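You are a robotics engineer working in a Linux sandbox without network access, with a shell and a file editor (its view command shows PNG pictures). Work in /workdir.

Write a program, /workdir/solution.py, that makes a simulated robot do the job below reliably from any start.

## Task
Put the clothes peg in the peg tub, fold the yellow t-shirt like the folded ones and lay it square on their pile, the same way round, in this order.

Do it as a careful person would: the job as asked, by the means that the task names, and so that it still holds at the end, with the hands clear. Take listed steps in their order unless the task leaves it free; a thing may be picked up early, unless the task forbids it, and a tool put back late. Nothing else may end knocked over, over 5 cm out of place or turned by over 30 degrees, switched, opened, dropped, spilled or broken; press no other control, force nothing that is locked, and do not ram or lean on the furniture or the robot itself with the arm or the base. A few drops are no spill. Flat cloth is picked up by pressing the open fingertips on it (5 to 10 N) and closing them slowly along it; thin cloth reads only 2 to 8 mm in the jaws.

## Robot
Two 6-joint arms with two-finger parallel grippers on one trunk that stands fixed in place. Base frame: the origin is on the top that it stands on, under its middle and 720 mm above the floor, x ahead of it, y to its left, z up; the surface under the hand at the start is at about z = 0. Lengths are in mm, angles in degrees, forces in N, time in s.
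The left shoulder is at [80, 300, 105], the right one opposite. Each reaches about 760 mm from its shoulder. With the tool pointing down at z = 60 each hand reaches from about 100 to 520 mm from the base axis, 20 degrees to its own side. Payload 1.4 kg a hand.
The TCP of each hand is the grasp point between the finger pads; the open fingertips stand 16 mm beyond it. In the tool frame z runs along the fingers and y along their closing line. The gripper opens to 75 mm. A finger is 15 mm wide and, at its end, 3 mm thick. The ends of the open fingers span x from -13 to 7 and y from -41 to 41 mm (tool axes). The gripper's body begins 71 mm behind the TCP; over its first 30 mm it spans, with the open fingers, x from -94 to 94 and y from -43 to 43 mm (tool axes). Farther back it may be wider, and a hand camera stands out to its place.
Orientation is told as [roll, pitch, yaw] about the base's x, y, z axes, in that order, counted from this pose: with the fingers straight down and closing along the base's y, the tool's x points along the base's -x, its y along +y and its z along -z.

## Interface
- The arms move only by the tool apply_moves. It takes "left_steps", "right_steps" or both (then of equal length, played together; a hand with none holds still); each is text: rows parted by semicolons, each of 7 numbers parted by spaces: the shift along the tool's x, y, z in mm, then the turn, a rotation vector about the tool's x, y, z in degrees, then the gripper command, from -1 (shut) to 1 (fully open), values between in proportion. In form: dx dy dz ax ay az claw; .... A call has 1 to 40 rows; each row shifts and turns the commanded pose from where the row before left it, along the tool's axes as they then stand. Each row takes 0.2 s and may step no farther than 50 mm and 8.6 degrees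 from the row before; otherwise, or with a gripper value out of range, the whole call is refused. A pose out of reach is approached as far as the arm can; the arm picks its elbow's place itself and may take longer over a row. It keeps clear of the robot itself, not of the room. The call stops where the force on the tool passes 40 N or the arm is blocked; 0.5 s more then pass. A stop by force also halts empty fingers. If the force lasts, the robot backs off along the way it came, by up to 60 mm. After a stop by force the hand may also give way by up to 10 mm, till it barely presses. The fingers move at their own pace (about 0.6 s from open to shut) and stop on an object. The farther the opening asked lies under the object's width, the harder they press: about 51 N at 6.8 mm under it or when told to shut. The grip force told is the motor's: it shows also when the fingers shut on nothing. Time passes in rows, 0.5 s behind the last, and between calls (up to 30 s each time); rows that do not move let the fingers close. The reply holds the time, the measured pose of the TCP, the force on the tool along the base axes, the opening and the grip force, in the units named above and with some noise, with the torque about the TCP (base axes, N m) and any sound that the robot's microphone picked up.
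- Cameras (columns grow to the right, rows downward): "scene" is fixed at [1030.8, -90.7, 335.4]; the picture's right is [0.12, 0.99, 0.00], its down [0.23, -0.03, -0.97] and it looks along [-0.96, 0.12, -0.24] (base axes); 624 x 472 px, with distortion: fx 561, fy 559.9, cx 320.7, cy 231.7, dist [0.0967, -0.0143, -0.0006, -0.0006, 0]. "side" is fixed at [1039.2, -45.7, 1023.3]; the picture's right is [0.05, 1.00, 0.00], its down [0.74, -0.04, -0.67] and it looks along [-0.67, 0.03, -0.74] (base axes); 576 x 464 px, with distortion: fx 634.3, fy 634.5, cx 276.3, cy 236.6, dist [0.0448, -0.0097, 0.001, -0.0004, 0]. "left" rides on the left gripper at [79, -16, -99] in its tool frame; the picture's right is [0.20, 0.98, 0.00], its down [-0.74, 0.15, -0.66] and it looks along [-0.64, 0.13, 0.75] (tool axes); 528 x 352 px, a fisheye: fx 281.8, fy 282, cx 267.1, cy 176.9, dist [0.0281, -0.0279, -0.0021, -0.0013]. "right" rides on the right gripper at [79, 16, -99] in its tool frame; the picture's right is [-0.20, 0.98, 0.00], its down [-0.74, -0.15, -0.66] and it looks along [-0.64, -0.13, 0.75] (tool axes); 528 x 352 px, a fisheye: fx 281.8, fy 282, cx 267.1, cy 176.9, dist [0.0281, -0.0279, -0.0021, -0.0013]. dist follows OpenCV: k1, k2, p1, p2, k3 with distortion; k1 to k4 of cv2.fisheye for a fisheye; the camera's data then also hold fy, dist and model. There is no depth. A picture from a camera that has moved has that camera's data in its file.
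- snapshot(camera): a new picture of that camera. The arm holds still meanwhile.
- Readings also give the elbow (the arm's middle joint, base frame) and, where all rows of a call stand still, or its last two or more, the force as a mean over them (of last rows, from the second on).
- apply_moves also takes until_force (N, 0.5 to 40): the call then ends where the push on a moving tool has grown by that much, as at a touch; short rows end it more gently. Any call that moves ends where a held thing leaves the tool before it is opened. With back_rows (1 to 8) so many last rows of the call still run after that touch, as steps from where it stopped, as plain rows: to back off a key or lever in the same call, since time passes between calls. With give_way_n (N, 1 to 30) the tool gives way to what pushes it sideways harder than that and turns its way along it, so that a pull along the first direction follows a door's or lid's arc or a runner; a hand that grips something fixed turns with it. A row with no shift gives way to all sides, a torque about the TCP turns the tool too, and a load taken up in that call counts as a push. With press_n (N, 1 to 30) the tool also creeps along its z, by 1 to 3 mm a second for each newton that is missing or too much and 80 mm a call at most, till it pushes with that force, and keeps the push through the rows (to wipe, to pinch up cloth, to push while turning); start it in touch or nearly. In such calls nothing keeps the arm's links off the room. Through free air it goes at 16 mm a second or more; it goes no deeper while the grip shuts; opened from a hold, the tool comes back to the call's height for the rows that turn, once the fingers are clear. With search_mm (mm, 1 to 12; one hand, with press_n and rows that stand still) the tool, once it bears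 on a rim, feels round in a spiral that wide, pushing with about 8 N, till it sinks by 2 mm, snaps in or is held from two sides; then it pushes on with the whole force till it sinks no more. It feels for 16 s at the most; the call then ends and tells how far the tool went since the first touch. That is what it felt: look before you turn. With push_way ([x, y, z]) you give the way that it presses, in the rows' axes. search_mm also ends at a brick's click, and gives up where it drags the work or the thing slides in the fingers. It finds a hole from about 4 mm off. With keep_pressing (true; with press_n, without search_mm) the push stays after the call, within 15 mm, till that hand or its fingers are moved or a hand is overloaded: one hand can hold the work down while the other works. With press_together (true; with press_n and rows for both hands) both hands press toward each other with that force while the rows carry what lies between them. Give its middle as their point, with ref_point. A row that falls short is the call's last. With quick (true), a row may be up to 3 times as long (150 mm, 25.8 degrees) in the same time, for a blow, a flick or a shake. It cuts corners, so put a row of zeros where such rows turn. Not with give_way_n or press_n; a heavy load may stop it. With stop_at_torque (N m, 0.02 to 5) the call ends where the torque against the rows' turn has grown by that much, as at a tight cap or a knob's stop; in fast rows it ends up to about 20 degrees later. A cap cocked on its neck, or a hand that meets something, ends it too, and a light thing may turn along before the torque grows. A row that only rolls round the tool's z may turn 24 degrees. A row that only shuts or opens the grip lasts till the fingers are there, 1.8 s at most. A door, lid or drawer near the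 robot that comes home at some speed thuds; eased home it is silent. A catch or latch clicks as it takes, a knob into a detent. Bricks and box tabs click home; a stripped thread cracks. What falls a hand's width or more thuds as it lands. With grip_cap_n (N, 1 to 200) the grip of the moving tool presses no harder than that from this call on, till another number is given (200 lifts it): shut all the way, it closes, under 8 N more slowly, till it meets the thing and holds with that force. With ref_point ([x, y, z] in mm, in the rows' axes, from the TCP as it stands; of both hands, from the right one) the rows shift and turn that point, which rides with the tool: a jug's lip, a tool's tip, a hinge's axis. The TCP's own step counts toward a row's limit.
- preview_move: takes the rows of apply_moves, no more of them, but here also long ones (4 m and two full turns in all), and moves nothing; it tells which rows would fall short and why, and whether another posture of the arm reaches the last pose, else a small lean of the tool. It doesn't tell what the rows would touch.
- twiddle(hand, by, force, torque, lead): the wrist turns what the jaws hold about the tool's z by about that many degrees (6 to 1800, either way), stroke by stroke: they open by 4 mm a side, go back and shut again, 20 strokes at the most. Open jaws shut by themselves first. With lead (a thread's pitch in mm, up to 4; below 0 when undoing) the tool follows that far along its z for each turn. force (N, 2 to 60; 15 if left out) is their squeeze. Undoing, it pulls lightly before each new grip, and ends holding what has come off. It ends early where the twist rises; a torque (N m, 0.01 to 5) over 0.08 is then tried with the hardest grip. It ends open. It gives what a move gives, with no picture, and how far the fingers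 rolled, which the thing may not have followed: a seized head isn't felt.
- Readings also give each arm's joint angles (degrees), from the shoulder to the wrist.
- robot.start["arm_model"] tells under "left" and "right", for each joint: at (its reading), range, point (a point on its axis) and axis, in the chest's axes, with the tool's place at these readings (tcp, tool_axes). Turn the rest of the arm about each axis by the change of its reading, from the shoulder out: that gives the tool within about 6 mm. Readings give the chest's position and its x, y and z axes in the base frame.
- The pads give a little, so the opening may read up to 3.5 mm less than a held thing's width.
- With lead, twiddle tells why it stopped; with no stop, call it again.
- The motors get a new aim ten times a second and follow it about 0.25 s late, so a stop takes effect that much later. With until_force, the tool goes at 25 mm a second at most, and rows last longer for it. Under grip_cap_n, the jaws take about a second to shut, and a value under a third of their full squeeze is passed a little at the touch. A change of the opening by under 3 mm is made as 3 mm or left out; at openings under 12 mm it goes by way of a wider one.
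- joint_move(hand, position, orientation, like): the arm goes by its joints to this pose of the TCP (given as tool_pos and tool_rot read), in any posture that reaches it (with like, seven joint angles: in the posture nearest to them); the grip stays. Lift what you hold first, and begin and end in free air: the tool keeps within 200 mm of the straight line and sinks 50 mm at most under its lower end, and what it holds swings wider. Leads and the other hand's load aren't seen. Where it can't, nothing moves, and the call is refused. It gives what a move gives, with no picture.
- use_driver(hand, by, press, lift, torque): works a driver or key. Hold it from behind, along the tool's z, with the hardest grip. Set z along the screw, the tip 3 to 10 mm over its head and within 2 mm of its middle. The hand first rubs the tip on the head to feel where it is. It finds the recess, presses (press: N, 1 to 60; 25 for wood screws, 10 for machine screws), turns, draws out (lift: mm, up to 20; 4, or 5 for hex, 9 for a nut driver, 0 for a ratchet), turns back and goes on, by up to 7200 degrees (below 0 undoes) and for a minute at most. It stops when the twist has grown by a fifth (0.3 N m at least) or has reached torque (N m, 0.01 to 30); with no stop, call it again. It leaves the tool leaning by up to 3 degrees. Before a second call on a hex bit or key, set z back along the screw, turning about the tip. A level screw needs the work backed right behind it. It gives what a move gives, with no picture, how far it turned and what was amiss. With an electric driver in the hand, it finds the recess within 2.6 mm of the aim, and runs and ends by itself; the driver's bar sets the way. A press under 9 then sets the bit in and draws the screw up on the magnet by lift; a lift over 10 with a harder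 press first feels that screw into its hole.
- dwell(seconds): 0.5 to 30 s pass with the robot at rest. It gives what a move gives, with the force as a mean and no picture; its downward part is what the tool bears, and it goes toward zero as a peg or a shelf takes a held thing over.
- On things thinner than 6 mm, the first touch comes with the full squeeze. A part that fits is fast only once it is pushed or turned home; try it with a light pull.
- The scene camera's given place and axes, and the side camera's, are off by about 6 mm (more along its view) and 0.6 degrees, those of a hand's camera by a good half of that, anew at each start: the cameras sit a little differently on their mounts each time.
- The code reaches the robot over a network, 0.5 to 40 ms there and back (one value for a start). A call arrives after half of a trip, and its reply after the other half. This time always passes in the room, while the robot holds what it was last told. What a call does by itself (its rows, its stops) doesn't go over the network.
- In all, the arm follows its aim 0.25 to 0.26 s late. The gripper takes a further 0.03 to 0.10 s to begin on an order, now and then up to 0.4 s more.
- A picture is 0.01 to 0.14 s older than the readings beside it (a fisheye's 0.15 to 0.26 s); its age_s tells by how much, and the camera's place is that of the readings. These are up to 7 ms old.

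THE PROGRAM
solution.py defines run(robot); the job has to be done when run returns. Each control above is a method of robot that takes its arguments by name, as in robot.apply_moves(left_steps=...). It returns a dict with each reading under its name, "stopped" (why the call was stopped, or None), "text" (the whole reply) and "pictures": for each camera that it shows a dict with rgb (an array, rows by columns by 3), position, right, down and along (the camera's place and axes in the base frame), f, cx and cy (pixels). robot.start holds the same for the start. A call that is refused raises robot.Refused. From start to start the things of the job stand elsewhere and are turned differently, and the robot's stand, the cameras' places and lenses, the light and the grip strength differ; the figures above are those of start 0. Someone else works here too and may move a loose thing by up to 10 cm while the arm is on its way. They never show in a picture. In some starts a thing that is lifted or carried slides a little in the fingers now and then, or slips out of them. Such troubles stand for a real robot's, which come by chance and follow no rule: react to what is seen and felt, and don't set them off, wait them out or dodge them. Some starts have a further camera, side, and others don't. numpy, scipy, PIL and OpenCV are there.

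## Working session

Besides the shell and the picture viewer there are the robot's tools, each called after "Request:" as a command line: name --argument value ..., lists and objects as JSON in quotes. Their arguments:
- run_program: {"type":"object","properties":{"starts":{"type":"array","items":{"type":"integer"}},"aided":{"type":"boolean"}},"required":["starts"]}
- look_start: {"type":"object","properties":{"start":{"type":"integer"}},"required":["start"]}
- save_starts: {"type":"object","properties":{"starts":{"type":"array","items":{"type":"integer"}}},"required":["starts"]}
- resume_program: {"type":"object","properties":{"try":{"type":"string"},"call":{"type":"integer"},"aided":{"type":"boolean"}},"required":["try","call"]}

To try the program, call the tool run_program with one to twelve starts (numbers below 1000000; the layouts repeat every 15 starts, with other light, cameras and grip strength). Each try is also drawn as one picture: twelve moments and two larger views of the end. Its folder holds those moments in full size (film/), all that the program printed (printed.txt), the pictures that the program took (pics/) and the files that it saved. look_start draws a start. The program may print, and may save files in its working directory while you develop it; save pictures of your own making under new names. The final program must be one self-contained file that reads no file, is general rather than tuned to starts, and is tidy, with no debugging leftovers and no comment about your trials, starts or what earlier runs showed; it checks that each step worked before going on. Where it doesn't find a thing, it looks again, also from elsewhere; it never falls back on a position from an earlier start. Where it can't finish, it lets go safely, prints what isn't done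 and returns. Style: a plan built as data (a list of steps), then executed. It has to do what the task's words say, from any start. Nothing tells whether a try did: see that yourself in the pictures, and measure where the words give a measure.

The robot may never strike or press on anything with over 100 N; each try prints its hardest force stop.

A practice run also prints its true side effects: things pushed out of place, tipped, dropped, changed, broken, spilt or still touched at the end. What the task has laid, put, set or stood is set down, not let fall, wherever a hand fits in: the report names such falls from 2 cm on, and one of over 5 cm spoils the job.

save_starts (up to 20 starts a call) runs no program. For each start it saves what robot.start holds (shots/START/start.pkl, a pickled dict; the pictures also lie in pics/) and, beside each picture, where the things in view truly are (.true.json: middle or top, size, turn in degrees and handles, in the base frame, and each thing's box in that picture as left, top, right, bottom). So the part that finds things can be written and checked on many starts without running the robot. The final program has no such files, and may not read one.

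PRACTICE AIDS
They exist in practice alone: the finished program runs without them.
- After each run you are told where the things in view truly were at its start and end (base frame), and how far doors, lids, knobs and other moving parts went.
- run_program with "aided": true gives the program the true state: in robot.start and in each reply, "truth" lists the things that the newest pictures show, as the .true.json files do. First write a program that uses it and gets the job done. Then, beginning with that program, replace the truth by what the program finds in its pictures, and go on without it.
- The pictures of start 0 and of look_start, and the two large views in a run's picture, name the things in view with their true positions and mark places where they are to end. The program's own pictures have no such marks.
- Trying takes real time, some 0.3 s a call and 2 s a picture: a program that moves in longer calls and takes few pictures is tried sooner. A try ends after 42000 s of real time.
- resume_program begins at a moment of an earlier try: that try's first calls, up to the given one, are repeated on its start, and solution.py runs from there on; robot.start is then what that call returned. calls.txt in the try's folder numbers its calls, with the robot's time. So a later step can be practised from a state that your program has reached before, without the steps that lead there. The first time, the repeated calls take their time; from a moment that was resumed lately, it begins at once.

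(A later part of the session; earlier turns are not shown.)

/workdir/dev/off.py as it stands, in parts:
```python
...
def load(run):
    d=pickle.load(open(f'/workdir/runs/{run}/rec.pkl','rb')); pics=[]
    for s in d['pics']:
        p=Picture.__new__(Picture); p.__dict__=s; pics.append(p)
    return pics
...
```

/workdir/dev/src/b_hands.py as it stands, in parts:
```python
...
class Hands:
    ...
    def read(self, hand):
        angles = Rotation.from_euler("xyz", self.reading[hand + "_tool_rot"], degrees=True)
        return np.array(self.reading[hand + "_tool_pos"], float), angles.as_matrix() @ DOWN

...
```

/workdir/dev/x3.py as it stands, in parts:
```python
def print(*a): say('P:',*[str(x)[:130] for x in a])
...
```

Request:
run_program --starts '[15,18,19,22,23,24,25,28]' --aided true

```text
start 15: the program ran to its end; ended at 190 s after 126 calls; force stops 0; side effects: none; picture: runs/059_start15/film.png
truly, at the start (base frame, mm): clothes peg middle [438.0, -93.0, 9.0], turned 17.0 degrees; tub top [285.0, -222.0, 4.0], turned 76.0 degrees; yellow t-shirt middle [300.0, 235.0, 26.0], its own corners (two of the hem, then the upper outer ends) [[351.0, 266.0, 6.0], [332.0, 216.0, 2.0], [285.0, 267.0, 1.0], [324.0, 91.0, 7.0]], the middle of its top edge [266.0, 191.0, 2.0], 21% lying open; peg tub middle [285.0, -222.0, 25.0], turned 76.0 degrees; price sign middle [363.0, -535.0, 48.0], turned 90.0 degrees; coin plate middle [415.0, -535.0, 38.0], turned 90.0 degrees; parts block middle [383.0, -535.0, 24.0], turned 90.0 degrees; centre rod middle [310.0, -535.0, 70.0], turned 90.0 degrees; chute plate middle [475.0, -535.0, 35.0], turned 90.0 degrees; dosing wheel middle [213.0, -535.0, 21.0], turned 90.0 degrees; folded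 yellow t-shirt middle [216.0, 572.0, 31.0], turned 102.0 degrees; folded yellow t-shirt middle [222.0, 584.0, 52.0], turned 101.0 degrees; folded yellow t-shirt middle [220.0, 579.0, 10.0], turned 99.0 degrees; coin box middle [392.0, -661.0, 51.0], turned 105.0 degrees; domed lid middle [248.0, -665.0, 24.0], turned 90.0 degrees
truly, at the end (base frame, mm): clothes peg middle [438.0, -93.0, 9.0], turned 17.0 degrees; tub top [285.0, -222.0, 4.0], turned 76.0 degrees; yellow t-shirt middle [310.0, -108.0, 30.0], its own corners (two of the hem, then the upper outer ends) [[328.0, -36.0, 29.0], [289.0, -71.0, 2.0], [278.0, -178.0, 38.0], [303.0, -169.0, 9.0]], the middle of its top edge [220.0, -136.0, 2.0], 17% lying open; peg tub middle [285.0, -222.0, 25.0], turned 76.0 degrees; centre rod middle [310.0, -535.0, 70.0], turned 90.0 degrees; price sign middle [363.0, -535.0, 48.0], turned 90.0 degrees
truly, parts that move: window handle turns from 0 (shut) to 90 (open) degrees: 0 at the start, 0 to 0 on the way, 0 at the end

start 18: the program ran to its end; ended at 91 s after 67 calls; force stops 0; side effects: st pile was pushed out of place; st pile was pushed out of place; picture: runs/059_start18/film.png
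truly, at the start (base frame, mm): clothes peg middle [292.0, -249.0, 9.0], turned -141.0 degrees; tub top [304.0, -72.0, 4.0], turned 103.0 degrees; yellow t-shirt middle [313.0, 272.0, 26.0], its own corners (two of the hem, then the upper outer ends) [[365.0, 302.0, 6.0], [345.0, 252.0, 2.0], [300.0, 304.0, 1.0], [333.0, 128.0, 7.0]], the middle of its top edge [278.0, 229.0, 2.0], 20% lying open; price sign middle [363.0, -535.0, 48.0], turned 90.0 degrees; coin plate middle [415.0, -535.0, 38.0], turned 90.0 degrees; parts block middle [383.0, -535.0, 24.0], turned 90.0 degrees; chute plate middle [475.0, -535.0, 35.0], turned 90.0 degrees; centre rod middle [310.0, -535.0, 70.0], turned 90.0 degrees; peg tub middle [304.0, -72.0, 25.0], turned 103.0 degrees; folded yellow t-shirt middle [198.0, 532.0, 52.0], turned 85.0 degrees; folded yellow t-shirt middle [194.0, 530.0, 31.0], turned 86.0 degrees; dosing wheel middle [213.0, -535.0, 21.0], turned 90.0 degrees; folded yellow t-shirt middle [200.0, 538.0, 10.0], turned 83.0 degrees; coin box middle [392.0, -661.0, 51.0], turned 105.0 degrees; domed lid middle [248.0, -665.0, 24.0], turned 90.0 degrees
truly, at the end (base frame, mm): clothes peg middle [292.0, -249.0, 9.0], turned -141.0 degrees; tub top [304.0, -72.0, 4.0], turned 103.0 degrees; yellow t-shirt middle [298.0, -116.0, 60.0], its own corners (two of the hem, then the upper outer ends) [[259.0, -62.0, 71.0], [236.0, -58.0, 52.0], [306.0, -178.0, 1.0], [321.0, -82.0, 5.0]], the middle of its top edge [280.0, -185.0, 4.0], 14% lying open; folded yellow t-shirt middle [291.0, 272.0, 52.0], turned 71.0 degrees; folded yellow t-shirt middle [285.0, 280.0, 22.0], turned 72.0 degrees; peg tub middle [304.0, -72.0, 25.0], turned 103.0 degrees; folded yellow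 t-shirt middle [254.0, 389.0, 10.0], turned 71.0 degrees; centre rod middle [310.0, -535.0, 70.0], turned 90.0 degrees; price sign middle [363.0, -535.0, 48.0], turned 90.0 degrees
truly, parts that move: window handle turns from 0 (shut) to 90 (open) degrees: 0 at the start, 0 to 0 on the way, 0 at the end

start 19: the program ran to its end; ended at 116 s after 78 calls; force stops 0; side effects: st pile was pushed out of place; picture: runs/059_start19/film.png
truly, at the start (base frame, mm): clothes peg middle [330.0, -42.0, 9.0], turned 71.0 degrees; tub top [459.0, -180.0, 4.0], turned 176.0 degrees; yellow t-shirt middle [303.0, 218.0, 26.0], its own corners (two of the hem, then the upper outer ends) [[353.0, 251.0, 6.0], [335.0, 200.0, 2.0], [287.0, 249.0, 1.0], [331.0, 75.0, 7.0]], the middle of its top edge [270.0, 173.0, 2.0], 20% lying open; peg tub middle [459.0, -180.0, 25.0], turned 176.0 degrees; price sign middle [363.0, -535.0, 48.0], turned 90.0 degrees; coin plate middle [415.0, -535.0, 38.0], turned 90.0 degrees; parts block middle [383.0, -535.0, 24.0], turned 90.0 degrees; chute plate middle [475.0, -535.0, 35.0], turned 90.0 degrees; centre rod middle [310.0, -535.0, 70.0], turned 90.0 degrees; dosing wheel middle [213.0, -535.0, 21.0], turned 90.0 degrees; folded yellow t-shirt middle [244.0, 624.0, 52.0], turned 60.0 degrees; folded yellow t-shirt middle [238.0, 619.0, 31.0], turned 61.0 degrees; coin box middle [392.0, -661.0, 51.0], turned 105.0 degrees; folded yellow t-shirt middle [246.0, 622.0, 10.0], turned 58.0 degrees; domed lid middle [248.0, -665.0, 24.0], turned 90.0 degrees
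truly, at the end (base frame, mm): clothes peg middle [330.0, -42.0, 9.0], turned 71.0 degrees; tub top [459.0, -180.0, 4.0], turned 176.0 degrees; yellow t-shirt middle [292.0, -109.0, 33.0], its own corners (two of the hem, then the upper outer ends) [[349.0, -153.0, 10.0], [344.0, -91.0, 45.0], [365.0, -136.0, 1.0], [303.0, -198.0, 12.0]], the middle of its top edge [250.0, -159.0, 2.0], 16% lying open; peg tub middle [459.0, -180.0, 25.0], turned 176.0 degrees; centre rod middle [310.0, -535.0, 70.0], turned 90.0 degrees; price sign middle [363.0, -535.0, 48.0], turned 90.0 degrees
truly, parts that move: window handle turns from 0 (shut) to 90 (open) degrees: 0 at the start, 0 to 0 on the way, 0 at the end

start 22: the program ran to its end; ended at 135 s after 92 calls; force stops 0; side effects: none; picture: runs/059_start22/film.png
truly, at the start (base frame, mm): clothes peg middle [348.0, -465.0, 9.0], turned -73.0 degrees; tub top [266.0, -316.0, 4.0], turned 75.0 degrees; yellow t-shirt middle [206.0, -28.0, 26.0], its own corners (two of the hem, then the upper outer ends) [[264.0, -13.0, 6.0], [231.0, -56.0, 2.0], [201.0, 6.0, 1.0], [188.0, -173.0, 7.0]], the middle of its top edge [161.0, -61.0, 2.0], 20% lying open; folded yellow t-shirt middle [285.0, 341.0, 52.0], turned 65.0 degrees; folded yellow t-shirt middle [280.0, 337.0, 31.0], turned 66.0 degrees; folded yellow t-shirt middle [287.0, 339.0, 10.0], turned 64.0 degrees; centre rod middle [260.0, -785.0, 70.0], turned 90.0 degrees; dosing wheel middle [163.0, -785.0, 21.0], turned 90.0 degrees; parts block middle [333.0, -785.0, 24.0], turned 90.0 degrees; chute plate middle [425.0, -785.0, 35.0], turned 90.0 degrees; domed lid middle [198.0, -915.0, 24.0], turned 90.0 degrees; peg tub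 middle [266.0, -316.0, 25.0], turned 75.0 degrees; coin box middle [342.0, -911.0, 51.0], turned 105.0 degrees
truly, at the end (base frame, mm): clothes peg middle [348.0, -465.0, 9.0], turned -73.0 degrees; tub top [266.0, -316.0, 4.0], turned 75.0 degrees; yellow t-shirt middle [303.0, -130.0, 36.0], its own corners (two of the hem, then the upper outer ends) [[265.0, -99.0, 43.0], [274.0, -84.0, 33.0], [268.0, -121.0, 1.0], [373.0, -120.0, 1.0]], the middle of its top edge [283.0, -203.0, 2.0], 16% lying open; folded yellow t-shirt middle [283.0, 324.0, 52.0], turned 61.0 degrees; folded yellow t-shirt middle [277.0, 317.0, 31.0], turned 62.0 degrees; peg tub middle [266.0, -316.0, 25.0], turned 75.0 degrees; folded yellow t-shirt middle [282.0, 317.0, 10.0], turned 60.0 degrees
truly, parts that move: window handle turns from 0 (shut) to 90 (open) degrees: 0 at the start, 0 to 0 on the way, 0 at the end

start 23: the program ran to its end; ended at 117 s after 83 calls; force stops 0; side effects: none; picture: runs/059_start23/film.png
truly, at the start (base frame, mm): clothes peg middle [486.0, -260.0, 9.0], turned 110.0 degrees; tub top [327.0, -165.0, 4.0], turned 27.0 degrees; yellow t-shirt middle [279.0, 263.0, 26.0], its own corners (two of the hem, then the upper outer ends) [[337.0, 276.0, 6.0], [303.0, 234.0, 2.0], [275.0, 297.0, 1.0], [254.0, 119.0, 7.0]], the middle of its top edge [232.0, 232.0, 2.0], 21% lying open; peg tub middle [327.0, -165.0, 25.0], turned 27.0 degrees; price sign middle [363.0, -535.0, 48.0], turned 90.0 degrees; coin plate middle [415.0, -535.0, 38.0], turned 90.0 degrees; parts block middle [383.0, -535.0, 24.0], turned 90.0 degrees; chute plate middle [475.0, -535.0, 35.0], turned 90.0 degrees; centre rod middle [310.0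, -535.0, 70.0], turned 90.0 degrees; folded yellow t-shirt middle [264.0, 559.0, 52.0], turned 65.0 degrees; folded yellow t-shirt middle [259.0, 555.0, 31.0], turned 67.0 degrees; folded yellow t-shirt middle [266.0, 557.0, 10.0], turned 64.0 degrees; dosing wheel middle [213.0, -535.0, 21.0], turned 90.0 degrees; coin box middle [392.0, -661.0, 51.0], turned 105.0 degrees
truly, at the end (base frame, mm): clothes peg middle [486.0, -260.0, 9.0], turned 110.0 degrees; tub top [327.0, -165.0, 4.0], turned 27.0 degrees; yellow t-shirt middle [283.0, -110.0, 42.0], its own corners (two of the hem, then the upper outer ends) [[336.0, -158.0, 39.0], [304.0, -165.0, 35.0], [328.0, -211.0, 5.0], [244.0, -106.0, 44.0]], the middle of its top edge [272.0, -121.0, 35.0], 15% lying open; peg tub middle [327.0, -165.0, 25.0], turned 27.0 degrees; centre rod middle [310.0, -535.0, 70.0], turned 90.0 degrees
truly, parts that move: window handle turns from 0 (shut) to 90 (open) degrees: 0 at the start, 0 to 0 on the way, 0 at the end

start 24: the program ran to its end; ended at 142 s after 97 calls; force stops 0; side effects: none; picture: runs/059_start24/film.png
truly, at the start (base frame, mm): clothes peg middle [426.0, -77.0, 9.0], turned 175.0 degrees; tub top [290.0, -122.0, 4.0], turned 69.0 degrees; yellow t-shirt middle [203.0, 168.0, 26.0], its own corners (two of the hem, then the upper outer ends) [[249.0, 207.0, 6.0], [238.0, 154.0, 2.0], [184.0, 197.0, 1.0], [248.0, 29.0, 7.0]], the middle of its top edge [176.0, 120.0, 2.0], 20% lying open; peg tub middle [290.0, -122.0, 25.0], turned 69.0 degrees; price sign middle [363.0, -535.0, 48.0], turned 90.0 degrees; coin plate middle [415.0, -535.0, 38.0], turned 90.0 degrees; parts block middle [383.0, -535.0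, 24.0], turned 90.0 degrees; chute plate middle [475.0, -535.0, 35.0], turned 90.0 degrees; centre rod middle [310.0, -535.0, 70.0], turned 90.0 degrees; dosing wheel middle [213.0, -535.0, 21.0], turned 90.0 degrees; folded yellow t-shirt middle [295.0, 644.0, 31.0], turned 75.0 degrees; folded yellow t-shirt middle [301.0, 643.0, 52.0], turned 73.0 degrees; folded yellow t-shirt middle [302.0, 647.0, 10.0], turned 72.0 degrees; coin box middle [392.0, -661.0, 51.0], turned 105.0 degrees; domed lid middle [248.0, -665.0, 24.0], turned 90.0 degrees
truly, at the end (base frame, mm): clothes peg middle [426.0, -77.0, 9.0], turned 175.0 degrees; tub top [290.0, -122.0, 4.0], turned 69.0 degrees; yellow t-shirt middle [297.0, -134.0, 60.0], its own corners (two of the hem, then the upper outer ends) [[288.0, -82.0, 72.0], [335.0, -84.0, 33.0], [252.0, -115.0, 5.0], [337.0, -172.0, 1.0]], the middle of its top edge [274.0, -170.0, 36.0], 13% lying open; peg tub middle [290.0, -122.0, 25.0], turned 69.0 degrees; coin plate middle [415.0, -535.0, 38.0], turned 90.0 degrees

start 25: the program ran to its end; ended at 122 s after 83 calls; force stops 0; side effects: none; picture: runs/059_start25/film.png
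truly, at the start (base frame, mm): clothes peg middle [374.0, -14.0, 9.0], turned 114.0 degrees; tub top [228.0, -201.0, 4.0], turned 34.0 degrees; yellow t-shirt middle [216.0, 217.0, 26.0], its own corners (two of the hem, then the upper outer ends) [[264.0, 251.0, 6.0], [249.0, 200.0, 2.0], [199.0, 247.0, 1.0], [250.0, 75.0, 7.0]], the middle of its top edge [185.0, 170.0, 2.0], 20% lying open; peg tub middle [228.0, -201.0, 25.0], turned 34.0 degrees; chute plate middle [375.0, -535.0, 35.0], turned 90.0 degrees; coin plate middle [315.0, -535.0, 38.0], turned 90.0 degrees; parts block middle [283.0, -535.0, 24.0], turned 90.0 degrees; price sign middle [263.0, -535.0, 48.0], turned 90.0 degrees; centre rod middle [210.0, -535.0, 70.0], turned 90.0 degrees; dosing wheel middle [113.0, -535.0, 21.0], turned 90.0 degrees; coin box middle [292.0, -661.0, 51.0], turned 105.0 degrees; folded yellow t-shirt middle [173.0, 626.0, 31.0], turned 88.0 degrees; folded yellow t-shirt middle [177.0, 630.0, 52.0], turned 87.0 degrees; folded yellow t-shirt middle [179.0, 634.0, 10.0], turned 86.0 degrees
truly, at the end (base frame, mm): clothes peg middle [375.0, -13.0, 9.0], turned 119.0 degrees; tub top [228.0, -201.0, 4.0], turned 34.0 degrees; yellow t-shirt middle [290.0, -114.0, 37.0], its own corners (two of the hem, then the upper outer ends) [[345.0, -83.0, 27.0], [353.0, -77.0, 13.0], [260.0, -161.0, 28.0], [287.0, -177.0, 1.0]], the middle of its top edge [202.0, -145.0, 30.0], 17% lying open; peg tub middle [228.0, -201.0, 25.0], turned 34.0 degrees; price sign middle [263.0, -535.0, 48.0], turned 90.0 degrees; coin plate middle [315.0, -535.0, 38.0], turned 90.0 degrees; chute plate middle [375.0, -535.0, 35.0], turned 90.0 degrees

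start 28: the program ran to its end; ended at 90 s after 66 calls; force stops 0; side effects: st pile was pushed out of place; st pile was pushed out of place; picture: runs/059_start28/film.png
truly, at the start (base frame, mm): clothes peg middle [417.0, -224.0, 9.0], turned -88.0 degrees; tub top [357.0, -58.0, 4.0], turned 11.0 degrees; yellow t-shirt middle [217.0, 256.0, 26.0], its own corners (two of the hem, then the upper outer ends) [[265.0, 293.0, 6.0], [251.0, 241.0, 2.0], [199.0, 286.0, 1.0], [257.0, 116.0, 7.0]], the middle of its top edge [189.0, 209.0, 2.0], 20% lying open; price sign middle [363.0, -535.0, 48.0], turned 90.0 degrees; coin plate middle [415.0, -535.0, 38.0], turned 90.0 degrees; parts block middle [383.0, -535.0, 24.0], turned 90.0 degrees; centre rod middle [310.0, -535.0, 70.0], turned 90.0 degrees; peg tub middle [357.0, -58.0, 25.0], turned 11.0 degrees; chute plate middle [475.0, -535.0, 35.0], turned 90.0 degrees; folded yellow t-shirt middle [341.0, 583.0, 31.0], turned 110.0 degrees; folded yellow t-shirt middle [345.0, 590.0, 52.0], turned 109.0 degrees; folded yellow t-shirt middle [343.0, 588.0, 10.0], turned 108.0 degrees; dosing wheel middle [213.0, -535.0, 21.0], turned 90.0 degrees; coin box middle [392.0, -661.0, 51.0], turned 105.0 degrees
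truly, at the end (base frame, mm): clothes peg middle [417.0, -224.0, 9.0], turned -88.0 degrees; tub top [357.0, -58.0, 4.0], turned 11.0 degrees; yellow t-shirt middle [295.0, -138.0, 42.0], its own corners (two of the hem, then the upper outer ends) [[264.0, -98.0, 2.0], [217.0, -108.0, 2.0], [293.0, -188.0, 1.0], [308.0, -85.0, 37.0]], the middle of its top edge [323.0, -147.0, 20.0], 17% lying open; folded yellow t-shirt middle [316.0, 236.0, 42.0], turned 76.0 degrees; folded yellow t-shirt middle [315.0, 259.0, 24.0], turned 77.0 degrees; peg tub middle [357.0, -58.0, 25.0], turned 11.0 degrees; folded yellow t-shirt middle [352.0, 435.0, 10.0], turned 96.0 degrees; centre rod middle [310.0, -535.0, 70.0], turned 90.0 degrees
truly, parts that move: window handle turns from 0 (shut) to 90 (open) degrees: 0 at the start, 0 to 0 on the way, 0 at the end
```

```bash
cd /workdir; for s in 15 18 19 22 23 24 25 28; do echo "--- $s"; grep -E '^(PUSH|SEEN|P:|== back|FAILED|[A-Za-z]*Error|Trouble)|(stopp|leant|reach)' runs/059_start$s/log.txt | cut -c1-170 ; done
```

```text
--- 15
SEEN [222,583] 9 true [220,579]9 [216,572]12 [222,584]11
PUSH [222,583] 9 -> [303,235] -15 sl 16 at [-24,165] tw 180 tilt -12 13 12
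SEEN [268,275] -16 true [272,339]-14 [265,286]-15 [269,277]-16
PUSH [268,275] -16 -> [270,245] -16 sl 20 at [-41,138] tw 180 tilt 13 13 13
SEEN [268,270] -17 true [273,337]-14 [266,284]-15 [269,273]-16
PUSH [268,270] -17 -> [270,241] -17 sl 20 at [-41,138] tw 180 tilt 13 13 13
SEEN [268,267] -17 true [273,336]-14 [266,283]-15 [269,269]-18
PUSH [268,267] -17 -> [269,237] -17 sl 20 at [-41,138] tw 180 tilt 13 13 13
SEEN [270,262] -17 true [275,330]-14 [268,278]-16 [271,264]-18
PUSH [270,262] -17 -> [271,232] -17 sl 20 at [-41,138] tw 180 tilt 13 13 13
SEEN [272,255] -18 true [276,325]-14 [270,272]-16 [273,259]-18
P: Trouble: the pile doesn't stand where it should.
== back
SEEN [278,277] -17 true [276,325]-14 [270,272]-16 [273,259]-18
PUSH [278,277] -17 -> [230,586] 11 sl 12 at [36,-138] tw 180 tilt 13 14 14
SEEN [281,570] 2 true [269,572]5 [274,570]5 [282,570]3
PUSH [281,570] 2 -> [221,577] 10 sl -12 at [161,-9] tw -180 tilt 0 6 6
SEEN [251,561] 7 true [240,562]11 [242,560]10 [250,562]9
PUSH [251,561] 7 -> [221,564] 11 sl -16 at [157,-18] tw -180 tilt 4 10 8
SEEN [245,560] 9 true [235,561]12 [237,558]11 [245,561]10
PUSH [245,560] 9 -> [234,588] 9 sl 12 at [24,-138] tw 180 tilt 14 14 14
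SEEN [242,568] 6 true [232,568]9 [234,566]9 [242,568]7
PUSH [242,568] 6 -> [227,569] 10 sl -12 at [157,9] tw -180 tilt 4 6 4
SEEN [243,567] 5 true [232,568]9 [234,566]9 [242,568]7
P: Trouble: the pile doesn't stand where it should.
--- 18
SEEN [201,532] -6 true [200,538]-7 [194,530]-4 [198,532]-5
PUSH [201,532] -6 -> [317,502] -6 sl -8 at [-147,17] tw -180 tilt 14 14 14
SEEN [311,515] -5 true [262,526]-4 [303,513]-3 [308,515]-4
PUSH [311,515] -5 -> [305,246] -13 sl 8 at [-12,145] tw 180 tilt 4 14 14
SEEN [293,270] -17 true [254,388]-20 [285,279]-17 [290,272]-18
== back
SEEN [294,311] -19 true [254,388]-20 [285,279]-17 [290,272]-18
PUSH [294,311] -19 -> [258,547] 5 sl 16 at [46,-137] tw 180 tilt 12 14 14
P: Trouble: something is in the way of the left hand.
--- 19
SEEN [242,624] -31 true [246,622]-32 [238,619]-29 [244,624]-30
PUSH [242,624] -31 -> [190,539] -31 sl 0 at [0,144] tw 90 tilt -4 12 14
SEEN [200,538] -27 true [205,544]-27 [198,543]-25 [199,540]-26
PUSH [200,538] -27 -> [315,507] -3 sl 0 at [-147,-26] tw 180 tilt 14 14 14
SEEN [305,508] -8 true [304,523]-7 [299,516]-5 [302,508]-6
PUSH [305,508] -8 -> [306,238] -16 sl 12 at [-19,141] tw 180 tilt 6 14 13
SEEN [300,248] -15 true [299,261]-15 [295,260]-13 [298,248]-15
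== back
SEEN [301,253] -15 true [299,261]-15 [295,260]-13 [298,248]-15
PUSH [301,253] -15 -> [270,626] -15 sl 20 at [40,-163] tw 0 tilt 6 32 32
SEEN [270,626] -15 true [391,552]-44 [393,556]-44 [402,561]-47
P: Trouble: the pile of folded t-shirts isn't to be seen.
--- 22
SEEN [288,341] -26 true [287,339]-26 [280,337]-24 [285,341]-25
PUSH [288,341] -26 -> [255,241] -18 sl 4 at [-18,183] tw 180 tilt -24 14 14
SEEN [257,263] -17 true [256,266]-17 [250,264]-15 [255,262]-16
PUSH [257,263] -17 -> [259,233] -17 sl 20 at [-41,138] tw 180 tilt 13 13 13
SEEN [258,258] -18 true [257,260]-18 [251,258]-16 [256,257]-17
PUSH [258,258] -18 -> [258,243] -18 sl 16 at [-33,138] tw 180 tilt 13 13 13
SEEN [258,258] -18 true [257,260]-18 [251,258]-16 [256,256]-17
PUSH [258,258] -18 -> [257,243] -18 sl 16 at [-33,138] tw 180 tilt 13 13 13
SEEN [258,257] -18 true [257,260]-18 [251,258]-16 [256,256]-17
PUSH [258,257] -18 -> [257,242] -18 sl 16 at [-33,138] tw 180 tilt 13 13 13
SEEN [258,257] -18 true [257,259]-18 [251,258]-16 [256,256]-17
P: Trouble: the pile doesn't stand where it should.
== back
SEEN [258,258] -18 true [257,259]-18 [251,258]-16 [256,256]-17
PUSH [258,258] -18 -> [286,343] -26 sl 4 at [-4,-138] tw 180 tilt 14 14 14
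SEEN [286,325] -30 true [282,317]-30 [277,317]-28 [283,324]-29
--- 23
SEEN [261,557] -26 true [266,557]-26 [259,555]-23 [264,559]-25
PUSH [261,557] -26 -> [314,529] -6 sl -12 at [-146,-18] tw -180 tilt 14 14 13
SEEN [310,537] -10 true [305,553]-11 [307,541]-7 [311,540]-8
PUSH [310,537] -10 -> [301,238] -18 sl 12 at [-20,146] tw 180 tilt 0 14 13
SEEN [288,270] -17 true [291,356]-13 [284,277]-15 [289,270]-17
== back
SEEN [292,301] -15 true [291,356]-13 [284,277]-15 [289,270]-17
PUSH [292,301] -15 -> [278,556] -19 sl 20 at [38,-148] tw 0 tilt 17 32 31
SEEN [294,539] -29 true [306,557]-29 [284,532]-24 [294,540]-28
PUSH [294,539] -29 -> [268,555] -25 sl -4 at [146,9] tw -180 tilt 14 14 14
SEEN [284,546] -27 true [298,562]-28 [276,539]-22 [286,547]-27
PUSH [284,546] -27 -> [257,560] -27 sl 0 at [146,0] tw -180 tilt 14 14 14
SEEN [273,553] -27 true [287,570]-28 [265,546]-23 [275,554]-27
--- 24
SEEN [306,643] -18 true [302,647]-18 [295,644]-15 [301,643]-17
PUSH [306,643] -18 -> [275,548] -18 sl 0 at [0,165] tw 90 tilt -20 2 4
SEEN [283,556] -16 true [283,577]-16 [277,575]-14 [276,557]-15
PUSH [283,556] -16 -> [323,536] -4 sl -16 at [-147,0] tw -180 tilt 14 13 13
SEEN [311,549] -8 true [307,571]-7 [303,564]-5 [304,550]-6
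PUSH [311,549] -8 -> [303,234] -12 sl 8 at [-14,152] tw 180 tilt -4 14 14
SEEN [296,238] -11 true [295,260]-10 [291,256]-8 [292,239]-10
== back
SEEN [296,240] -11 true [295,260]-10 [291,256]-8 [292,239]-10
PUSH [296,240] -11 -> [328,628] 1 sl 0 at [4,-135] tw 180 tilt 14 14 14
SEEN [330,606] -6 true [323,617]-4 [320,612]-3 [323,606]-3
PUSH [330,606] -6 -> [324,651] -18 sl 20 at [5,-135] tw 0 tilt 33 31 30
SEEN [334,639] -22 true [325,644]-17 [322,643]-17 [327,639]-20
PUSH [334,639] -22 -> [306,649] -18 sl 0 at [187,18] tw 180 tilt -22 -14 -18
SEEN [330,642] -21 true [325,644]-17 [322,643]-17 [323,641]-19
PUSH [330,642] -21 -> [302,651] -17 sl 0 at [187,18] tw 180 tilt -22 -14 -18
SEEN [327,643] -21 true [324,644]-17 [320,644]-17 [320,643]-19
--- 25
SEEN [181,630] -4 true [179,634]-4 [173,626]-2 [177,630]-3
PUSH [181,630] -4 -> [174,530] -4 sl 0 at [0,153] tw 90 tilt -14 14 14
SEEN [179,552] 0 true [177,574]-1 [168,557]2 [175,553]0
PUSH [179,552] 0 -> [312,529] -4 sl -8 at [-156,21] tw -180 tilt 4 14 14
SEEN [299,536] -3 true [267,566]-1 [292,544]-2 [295,537]-3
PUSH [299,536] -3 -> [302,236] -11 sl 8 at [-12,144] tw 180 tilt 2 14 14
SEEN [287,266] -7 true [268,360]-15 [284,277]-8 [285,267]-9
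== back
SEEN [288,301] -7 true [268,360]-15 [284,277]-8 [285,267]-9
PUSH [288,301] -7 -> [188,631] 1 sl 20 at [43,-158] tw 0 tilt 7 32 33
SEEN [202,636] -6 true [179,677]-7 [198,614]-5 [200,619]-5
PUSH [202,636] -6 -> [187,636] -6 sl 4 at [153,9] tw 180 tilt 8 14 10
SEEN [197,637] -6 true [178,678]-7 [192,613]-4 [193,619]-5
--- 28
SEEN [348,593] 17 true [343,588]18 [341,583]20 [345,590]19
PUSH [348,593] 17 -> [377,497] 17 sl 0 at [0,141] tw 90 tilt -6 10 12
SEEN [377,509] 13 true [357,551]19 [368,508]19 [374,507]18
PUSH [377,509] 13 -> [307,237] -19 sl -12 at [38,145] tw -180 tilt -2 14 14
SEEN [307,237] -19 true [352,435]6 [315,259]-13 [316,236]-14
P: Trouble: the pile of folded t-shirts isn't to be seen.
== back
SEEN [307,237] -19 true [352,435]6 [315,259]-13 [316,236]-14
P: Trouble: the pile of folded t-shirts isn't to be seen.
```

```bash
cd /workdir; for s in 15 22 28; do echo "--- $s"; grep -E '^(PUSH|SEEN)|push_pile' runs/059_start$s/log.txt | cut -c1-125 | sed 's/|r.*//' | grep -vE ',(11[0-9]|6[0-9]|18[0-9]|19[0-9])\]e' | head -9; done; python3 - <<'E'
exec(open('/workdir/dev/off.py').read())
P=load('059_start22'); t=P[-1].truth['folded yellow t-shirt2']; print(t)
E
```

```text
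--- 15
SEEN [222,583] 9 true [220,579]9 [216,572]12 [222,584]11
PUSH [222,583] 9 -> [303,235] -15 sl 16 at [-24,165] tw 180 tilt -12 13 12
[52 399s 73+1.2] push_pile |l [172,742,8]e[0,0,-1] h99 t12 lv-0 F[-3,-11,-2] op75.0
[53 415s 79+6.2] push_pile |l [321,391,18]e[4,15,9] h74 t10 lv0 F[-1,3,10] op75.0
SEEN [268,275] -16 true [272,339]-14 [265,286]-15 [269,277]-16
PUSH [268,275] -16 -> [270,245] -16 sl 20 at [-41,138] tw 180 tilt 13 13 13
[57 423s 87+3.2] push_pile |l [270,412,107]e[3,-6,-8] h74 t13 lv-1 F[-2,-2,-3] op75.0 
[59 425s 89+1.1] push_pile |l [269,419,19]e[1,0,10] h74 t14 lv-0 F[2,2,10] op74.8
[60 429s 92+2.8] push_pile |l [271,413,18]e[1,23,9] h73 t9 lv0 F[-4,2,18] op75.0
--- 22
SEEN [288,341] -26 true [287,339]-26 [280,337]-24 [285,341]-25
PUSH [288,341] -26 -> [255,241] -18 sl 4 at [-18,183] tw 180 tilt -24 14 14
[46 354s 62+4.3] push_pile |l [357,512,109]e[4,-1,-6] h64 t24 lv0 F[-4,-5,-4] op75.0 
[48 356s 64+1.2] push_pile |l [354,513,10]e[1,0,1] h64 t24 lv0 F[-2,-2,2] op75.0
[49 362s 67+3.3] push_pile |l [278,380,5]e[-4,0,-4] h71 t14 lv0 F[-3,-2,0] op75.0
SEEN [257,263] -17 true [256,266]-17 [250,264]-15 [255,262]-16
PUSH [257,263] -17 -> [259,233] -17 sl 20 at [-41,138] tw 180 tilt 13 13 13
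[55 370s 76+1.2] push_pile |l [259,406,12]e[1,-1,3] h73 t14 lv-0 F[3,2,1] op75.0
[56 375s 79+2.7] push_pile |l [256,382,4]e[-5,2,-5] h73 t14 lv0 F[-2,-2,0] op75.0
--- 28
SEEN [348,593] 17 true [343,588]18 [341,583]20 [345,590]19
PUSH [348,593] 17 -> [377,497] 17 sl 0 at [0,141] tw 90 tilt -6 10 12
[48 369s 62+1.1] push_pile |l [307,728,9]e[1,0,0] h17 t6 lv6 F[9,11,1] op0.0
[49 375s 65+2.7] push_pile |l [341,619,8]e[1,-1,-1] h17 t12 lv-12 F[-7,-9,-3] op0.0
SEEN [377,509] 13 true [357,551]19 [368,508]19 [374,507]18
PUSH [377,509] 13 -> [307,237] -19 sl -12 at [38,145] tw -180 tilt -2 14 14
[55 382s 73+1.1] push_pile |l [381,657,10]e[1,-1,1] h103 t2 lv0 F[-8,-9,-2] op74.9
[56 391s 78+4.6] push_pile |l [384,349,11]e[-1,-2,2] h72 t13 lv-0 F[-3,-3,1] op74.9
SEEN [307,237] -19 true [352,435]6 [315,259]-13 [316,236]-14
{'name': 'folded yellow t-shirt', 'centre': [283.0, 324.0, 52.0], 'size': [215.0, 244.0, 21.0], 'yaw': 61.0, 'tilt': 0, 'foot_top_z': [41.0, 62.0]}
```

View /workdir/runs/059_start22/film.png

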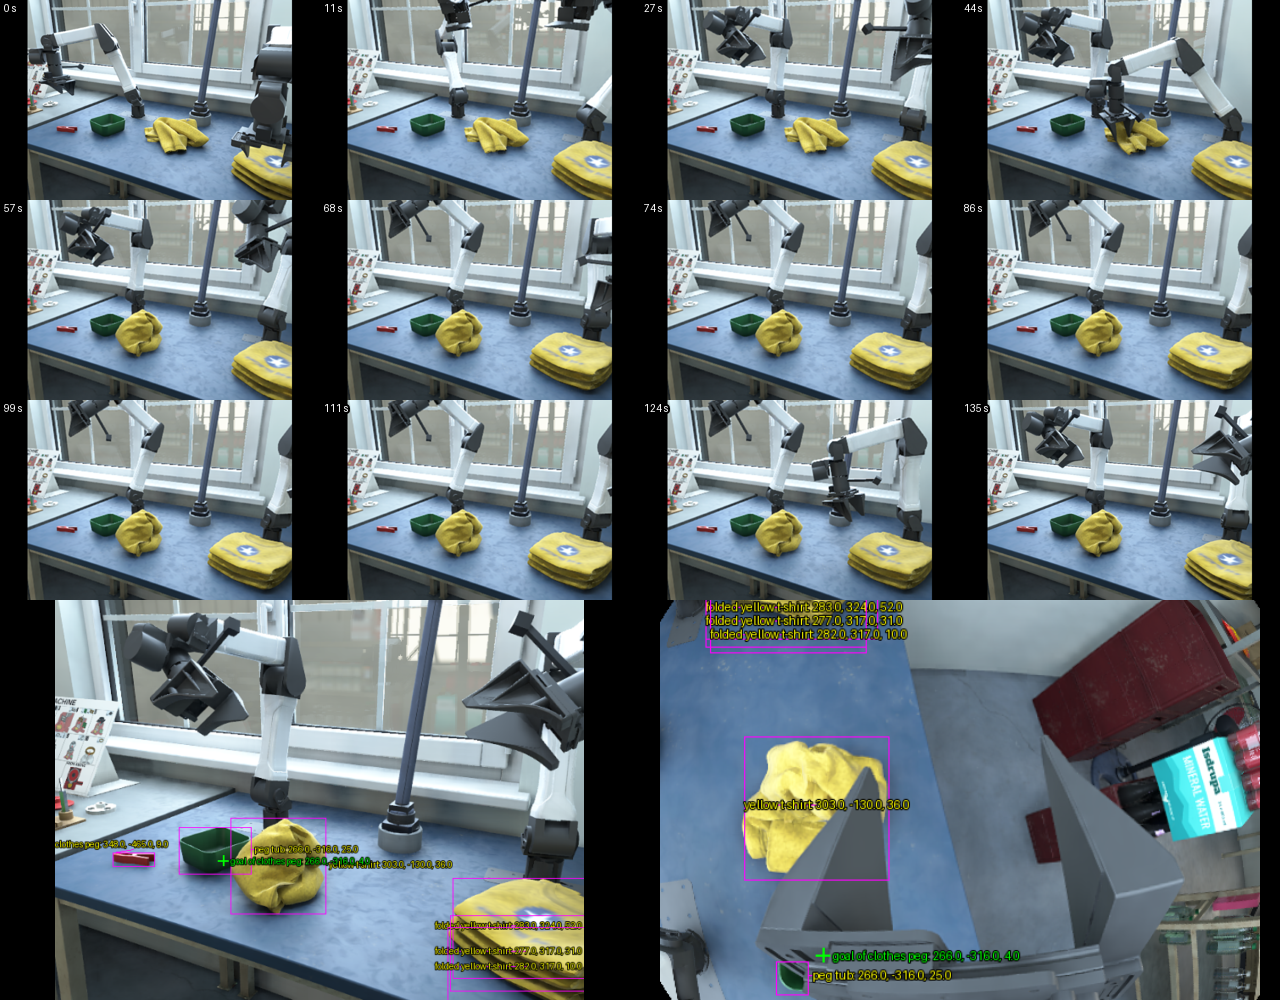

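```bash
cd /workdir; python3 - <<'E'
import cv2,numpy as np
a=cv2.imread('runs/059_start18/film.png')[600:,:640]; b=cv2.imread('runs/059_start28/film.png')[600:,:640]
cv2.imwrite('view/a.png',np.hstack([a,b]))
E
grep -o '"name": "[^"]*"' shots/0/pics/*side*.true.json shots/0/*side*.true.json 2>/dev/null | sort | uniq -c | head -20; ls start0 start0/pics
```

```text
      1 shots/0/pics/000_side.true.json:"name": "centre rod"
      1 shots/0/pics/000_side.true.json:"name": "chute plate"
      1 shots/0/pics/000_side.true.json:"name": "clothes peg"
      1 shots/0/pics/000_side.true.json:"name": "coin box"
      1 shots/0/pics/000_side.true.json:"name": "coin plate"
      1 shots/0/pics/000_side.true.json:"name": "domed lid"
      1 shots/0/pics/000_side.true.json:"name": "dosing wheel"
      3 shots/0/pics/000_side.true.json:"name": "folded yellow t-shirt"
      1 shots/0/pics/000_side.true.json:"name": "parts block"
      1 shots/0/pics/000_side.true.json:"name": "peg tub"
      1 shots/0/pics/000_side.true.json:"name": "price sign"
      1 shots/0/pics/000_side.true.json:"name": "tub"
      1 shots/0/pics/000_side.true.json:"name": "yellow t-shirt"
start0:
pics

start0/pics:
000_left.json
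000_left.png
000_right.json
000_right.png
000_scene.json
000_scene.png
000_side.json
000_side.png
```

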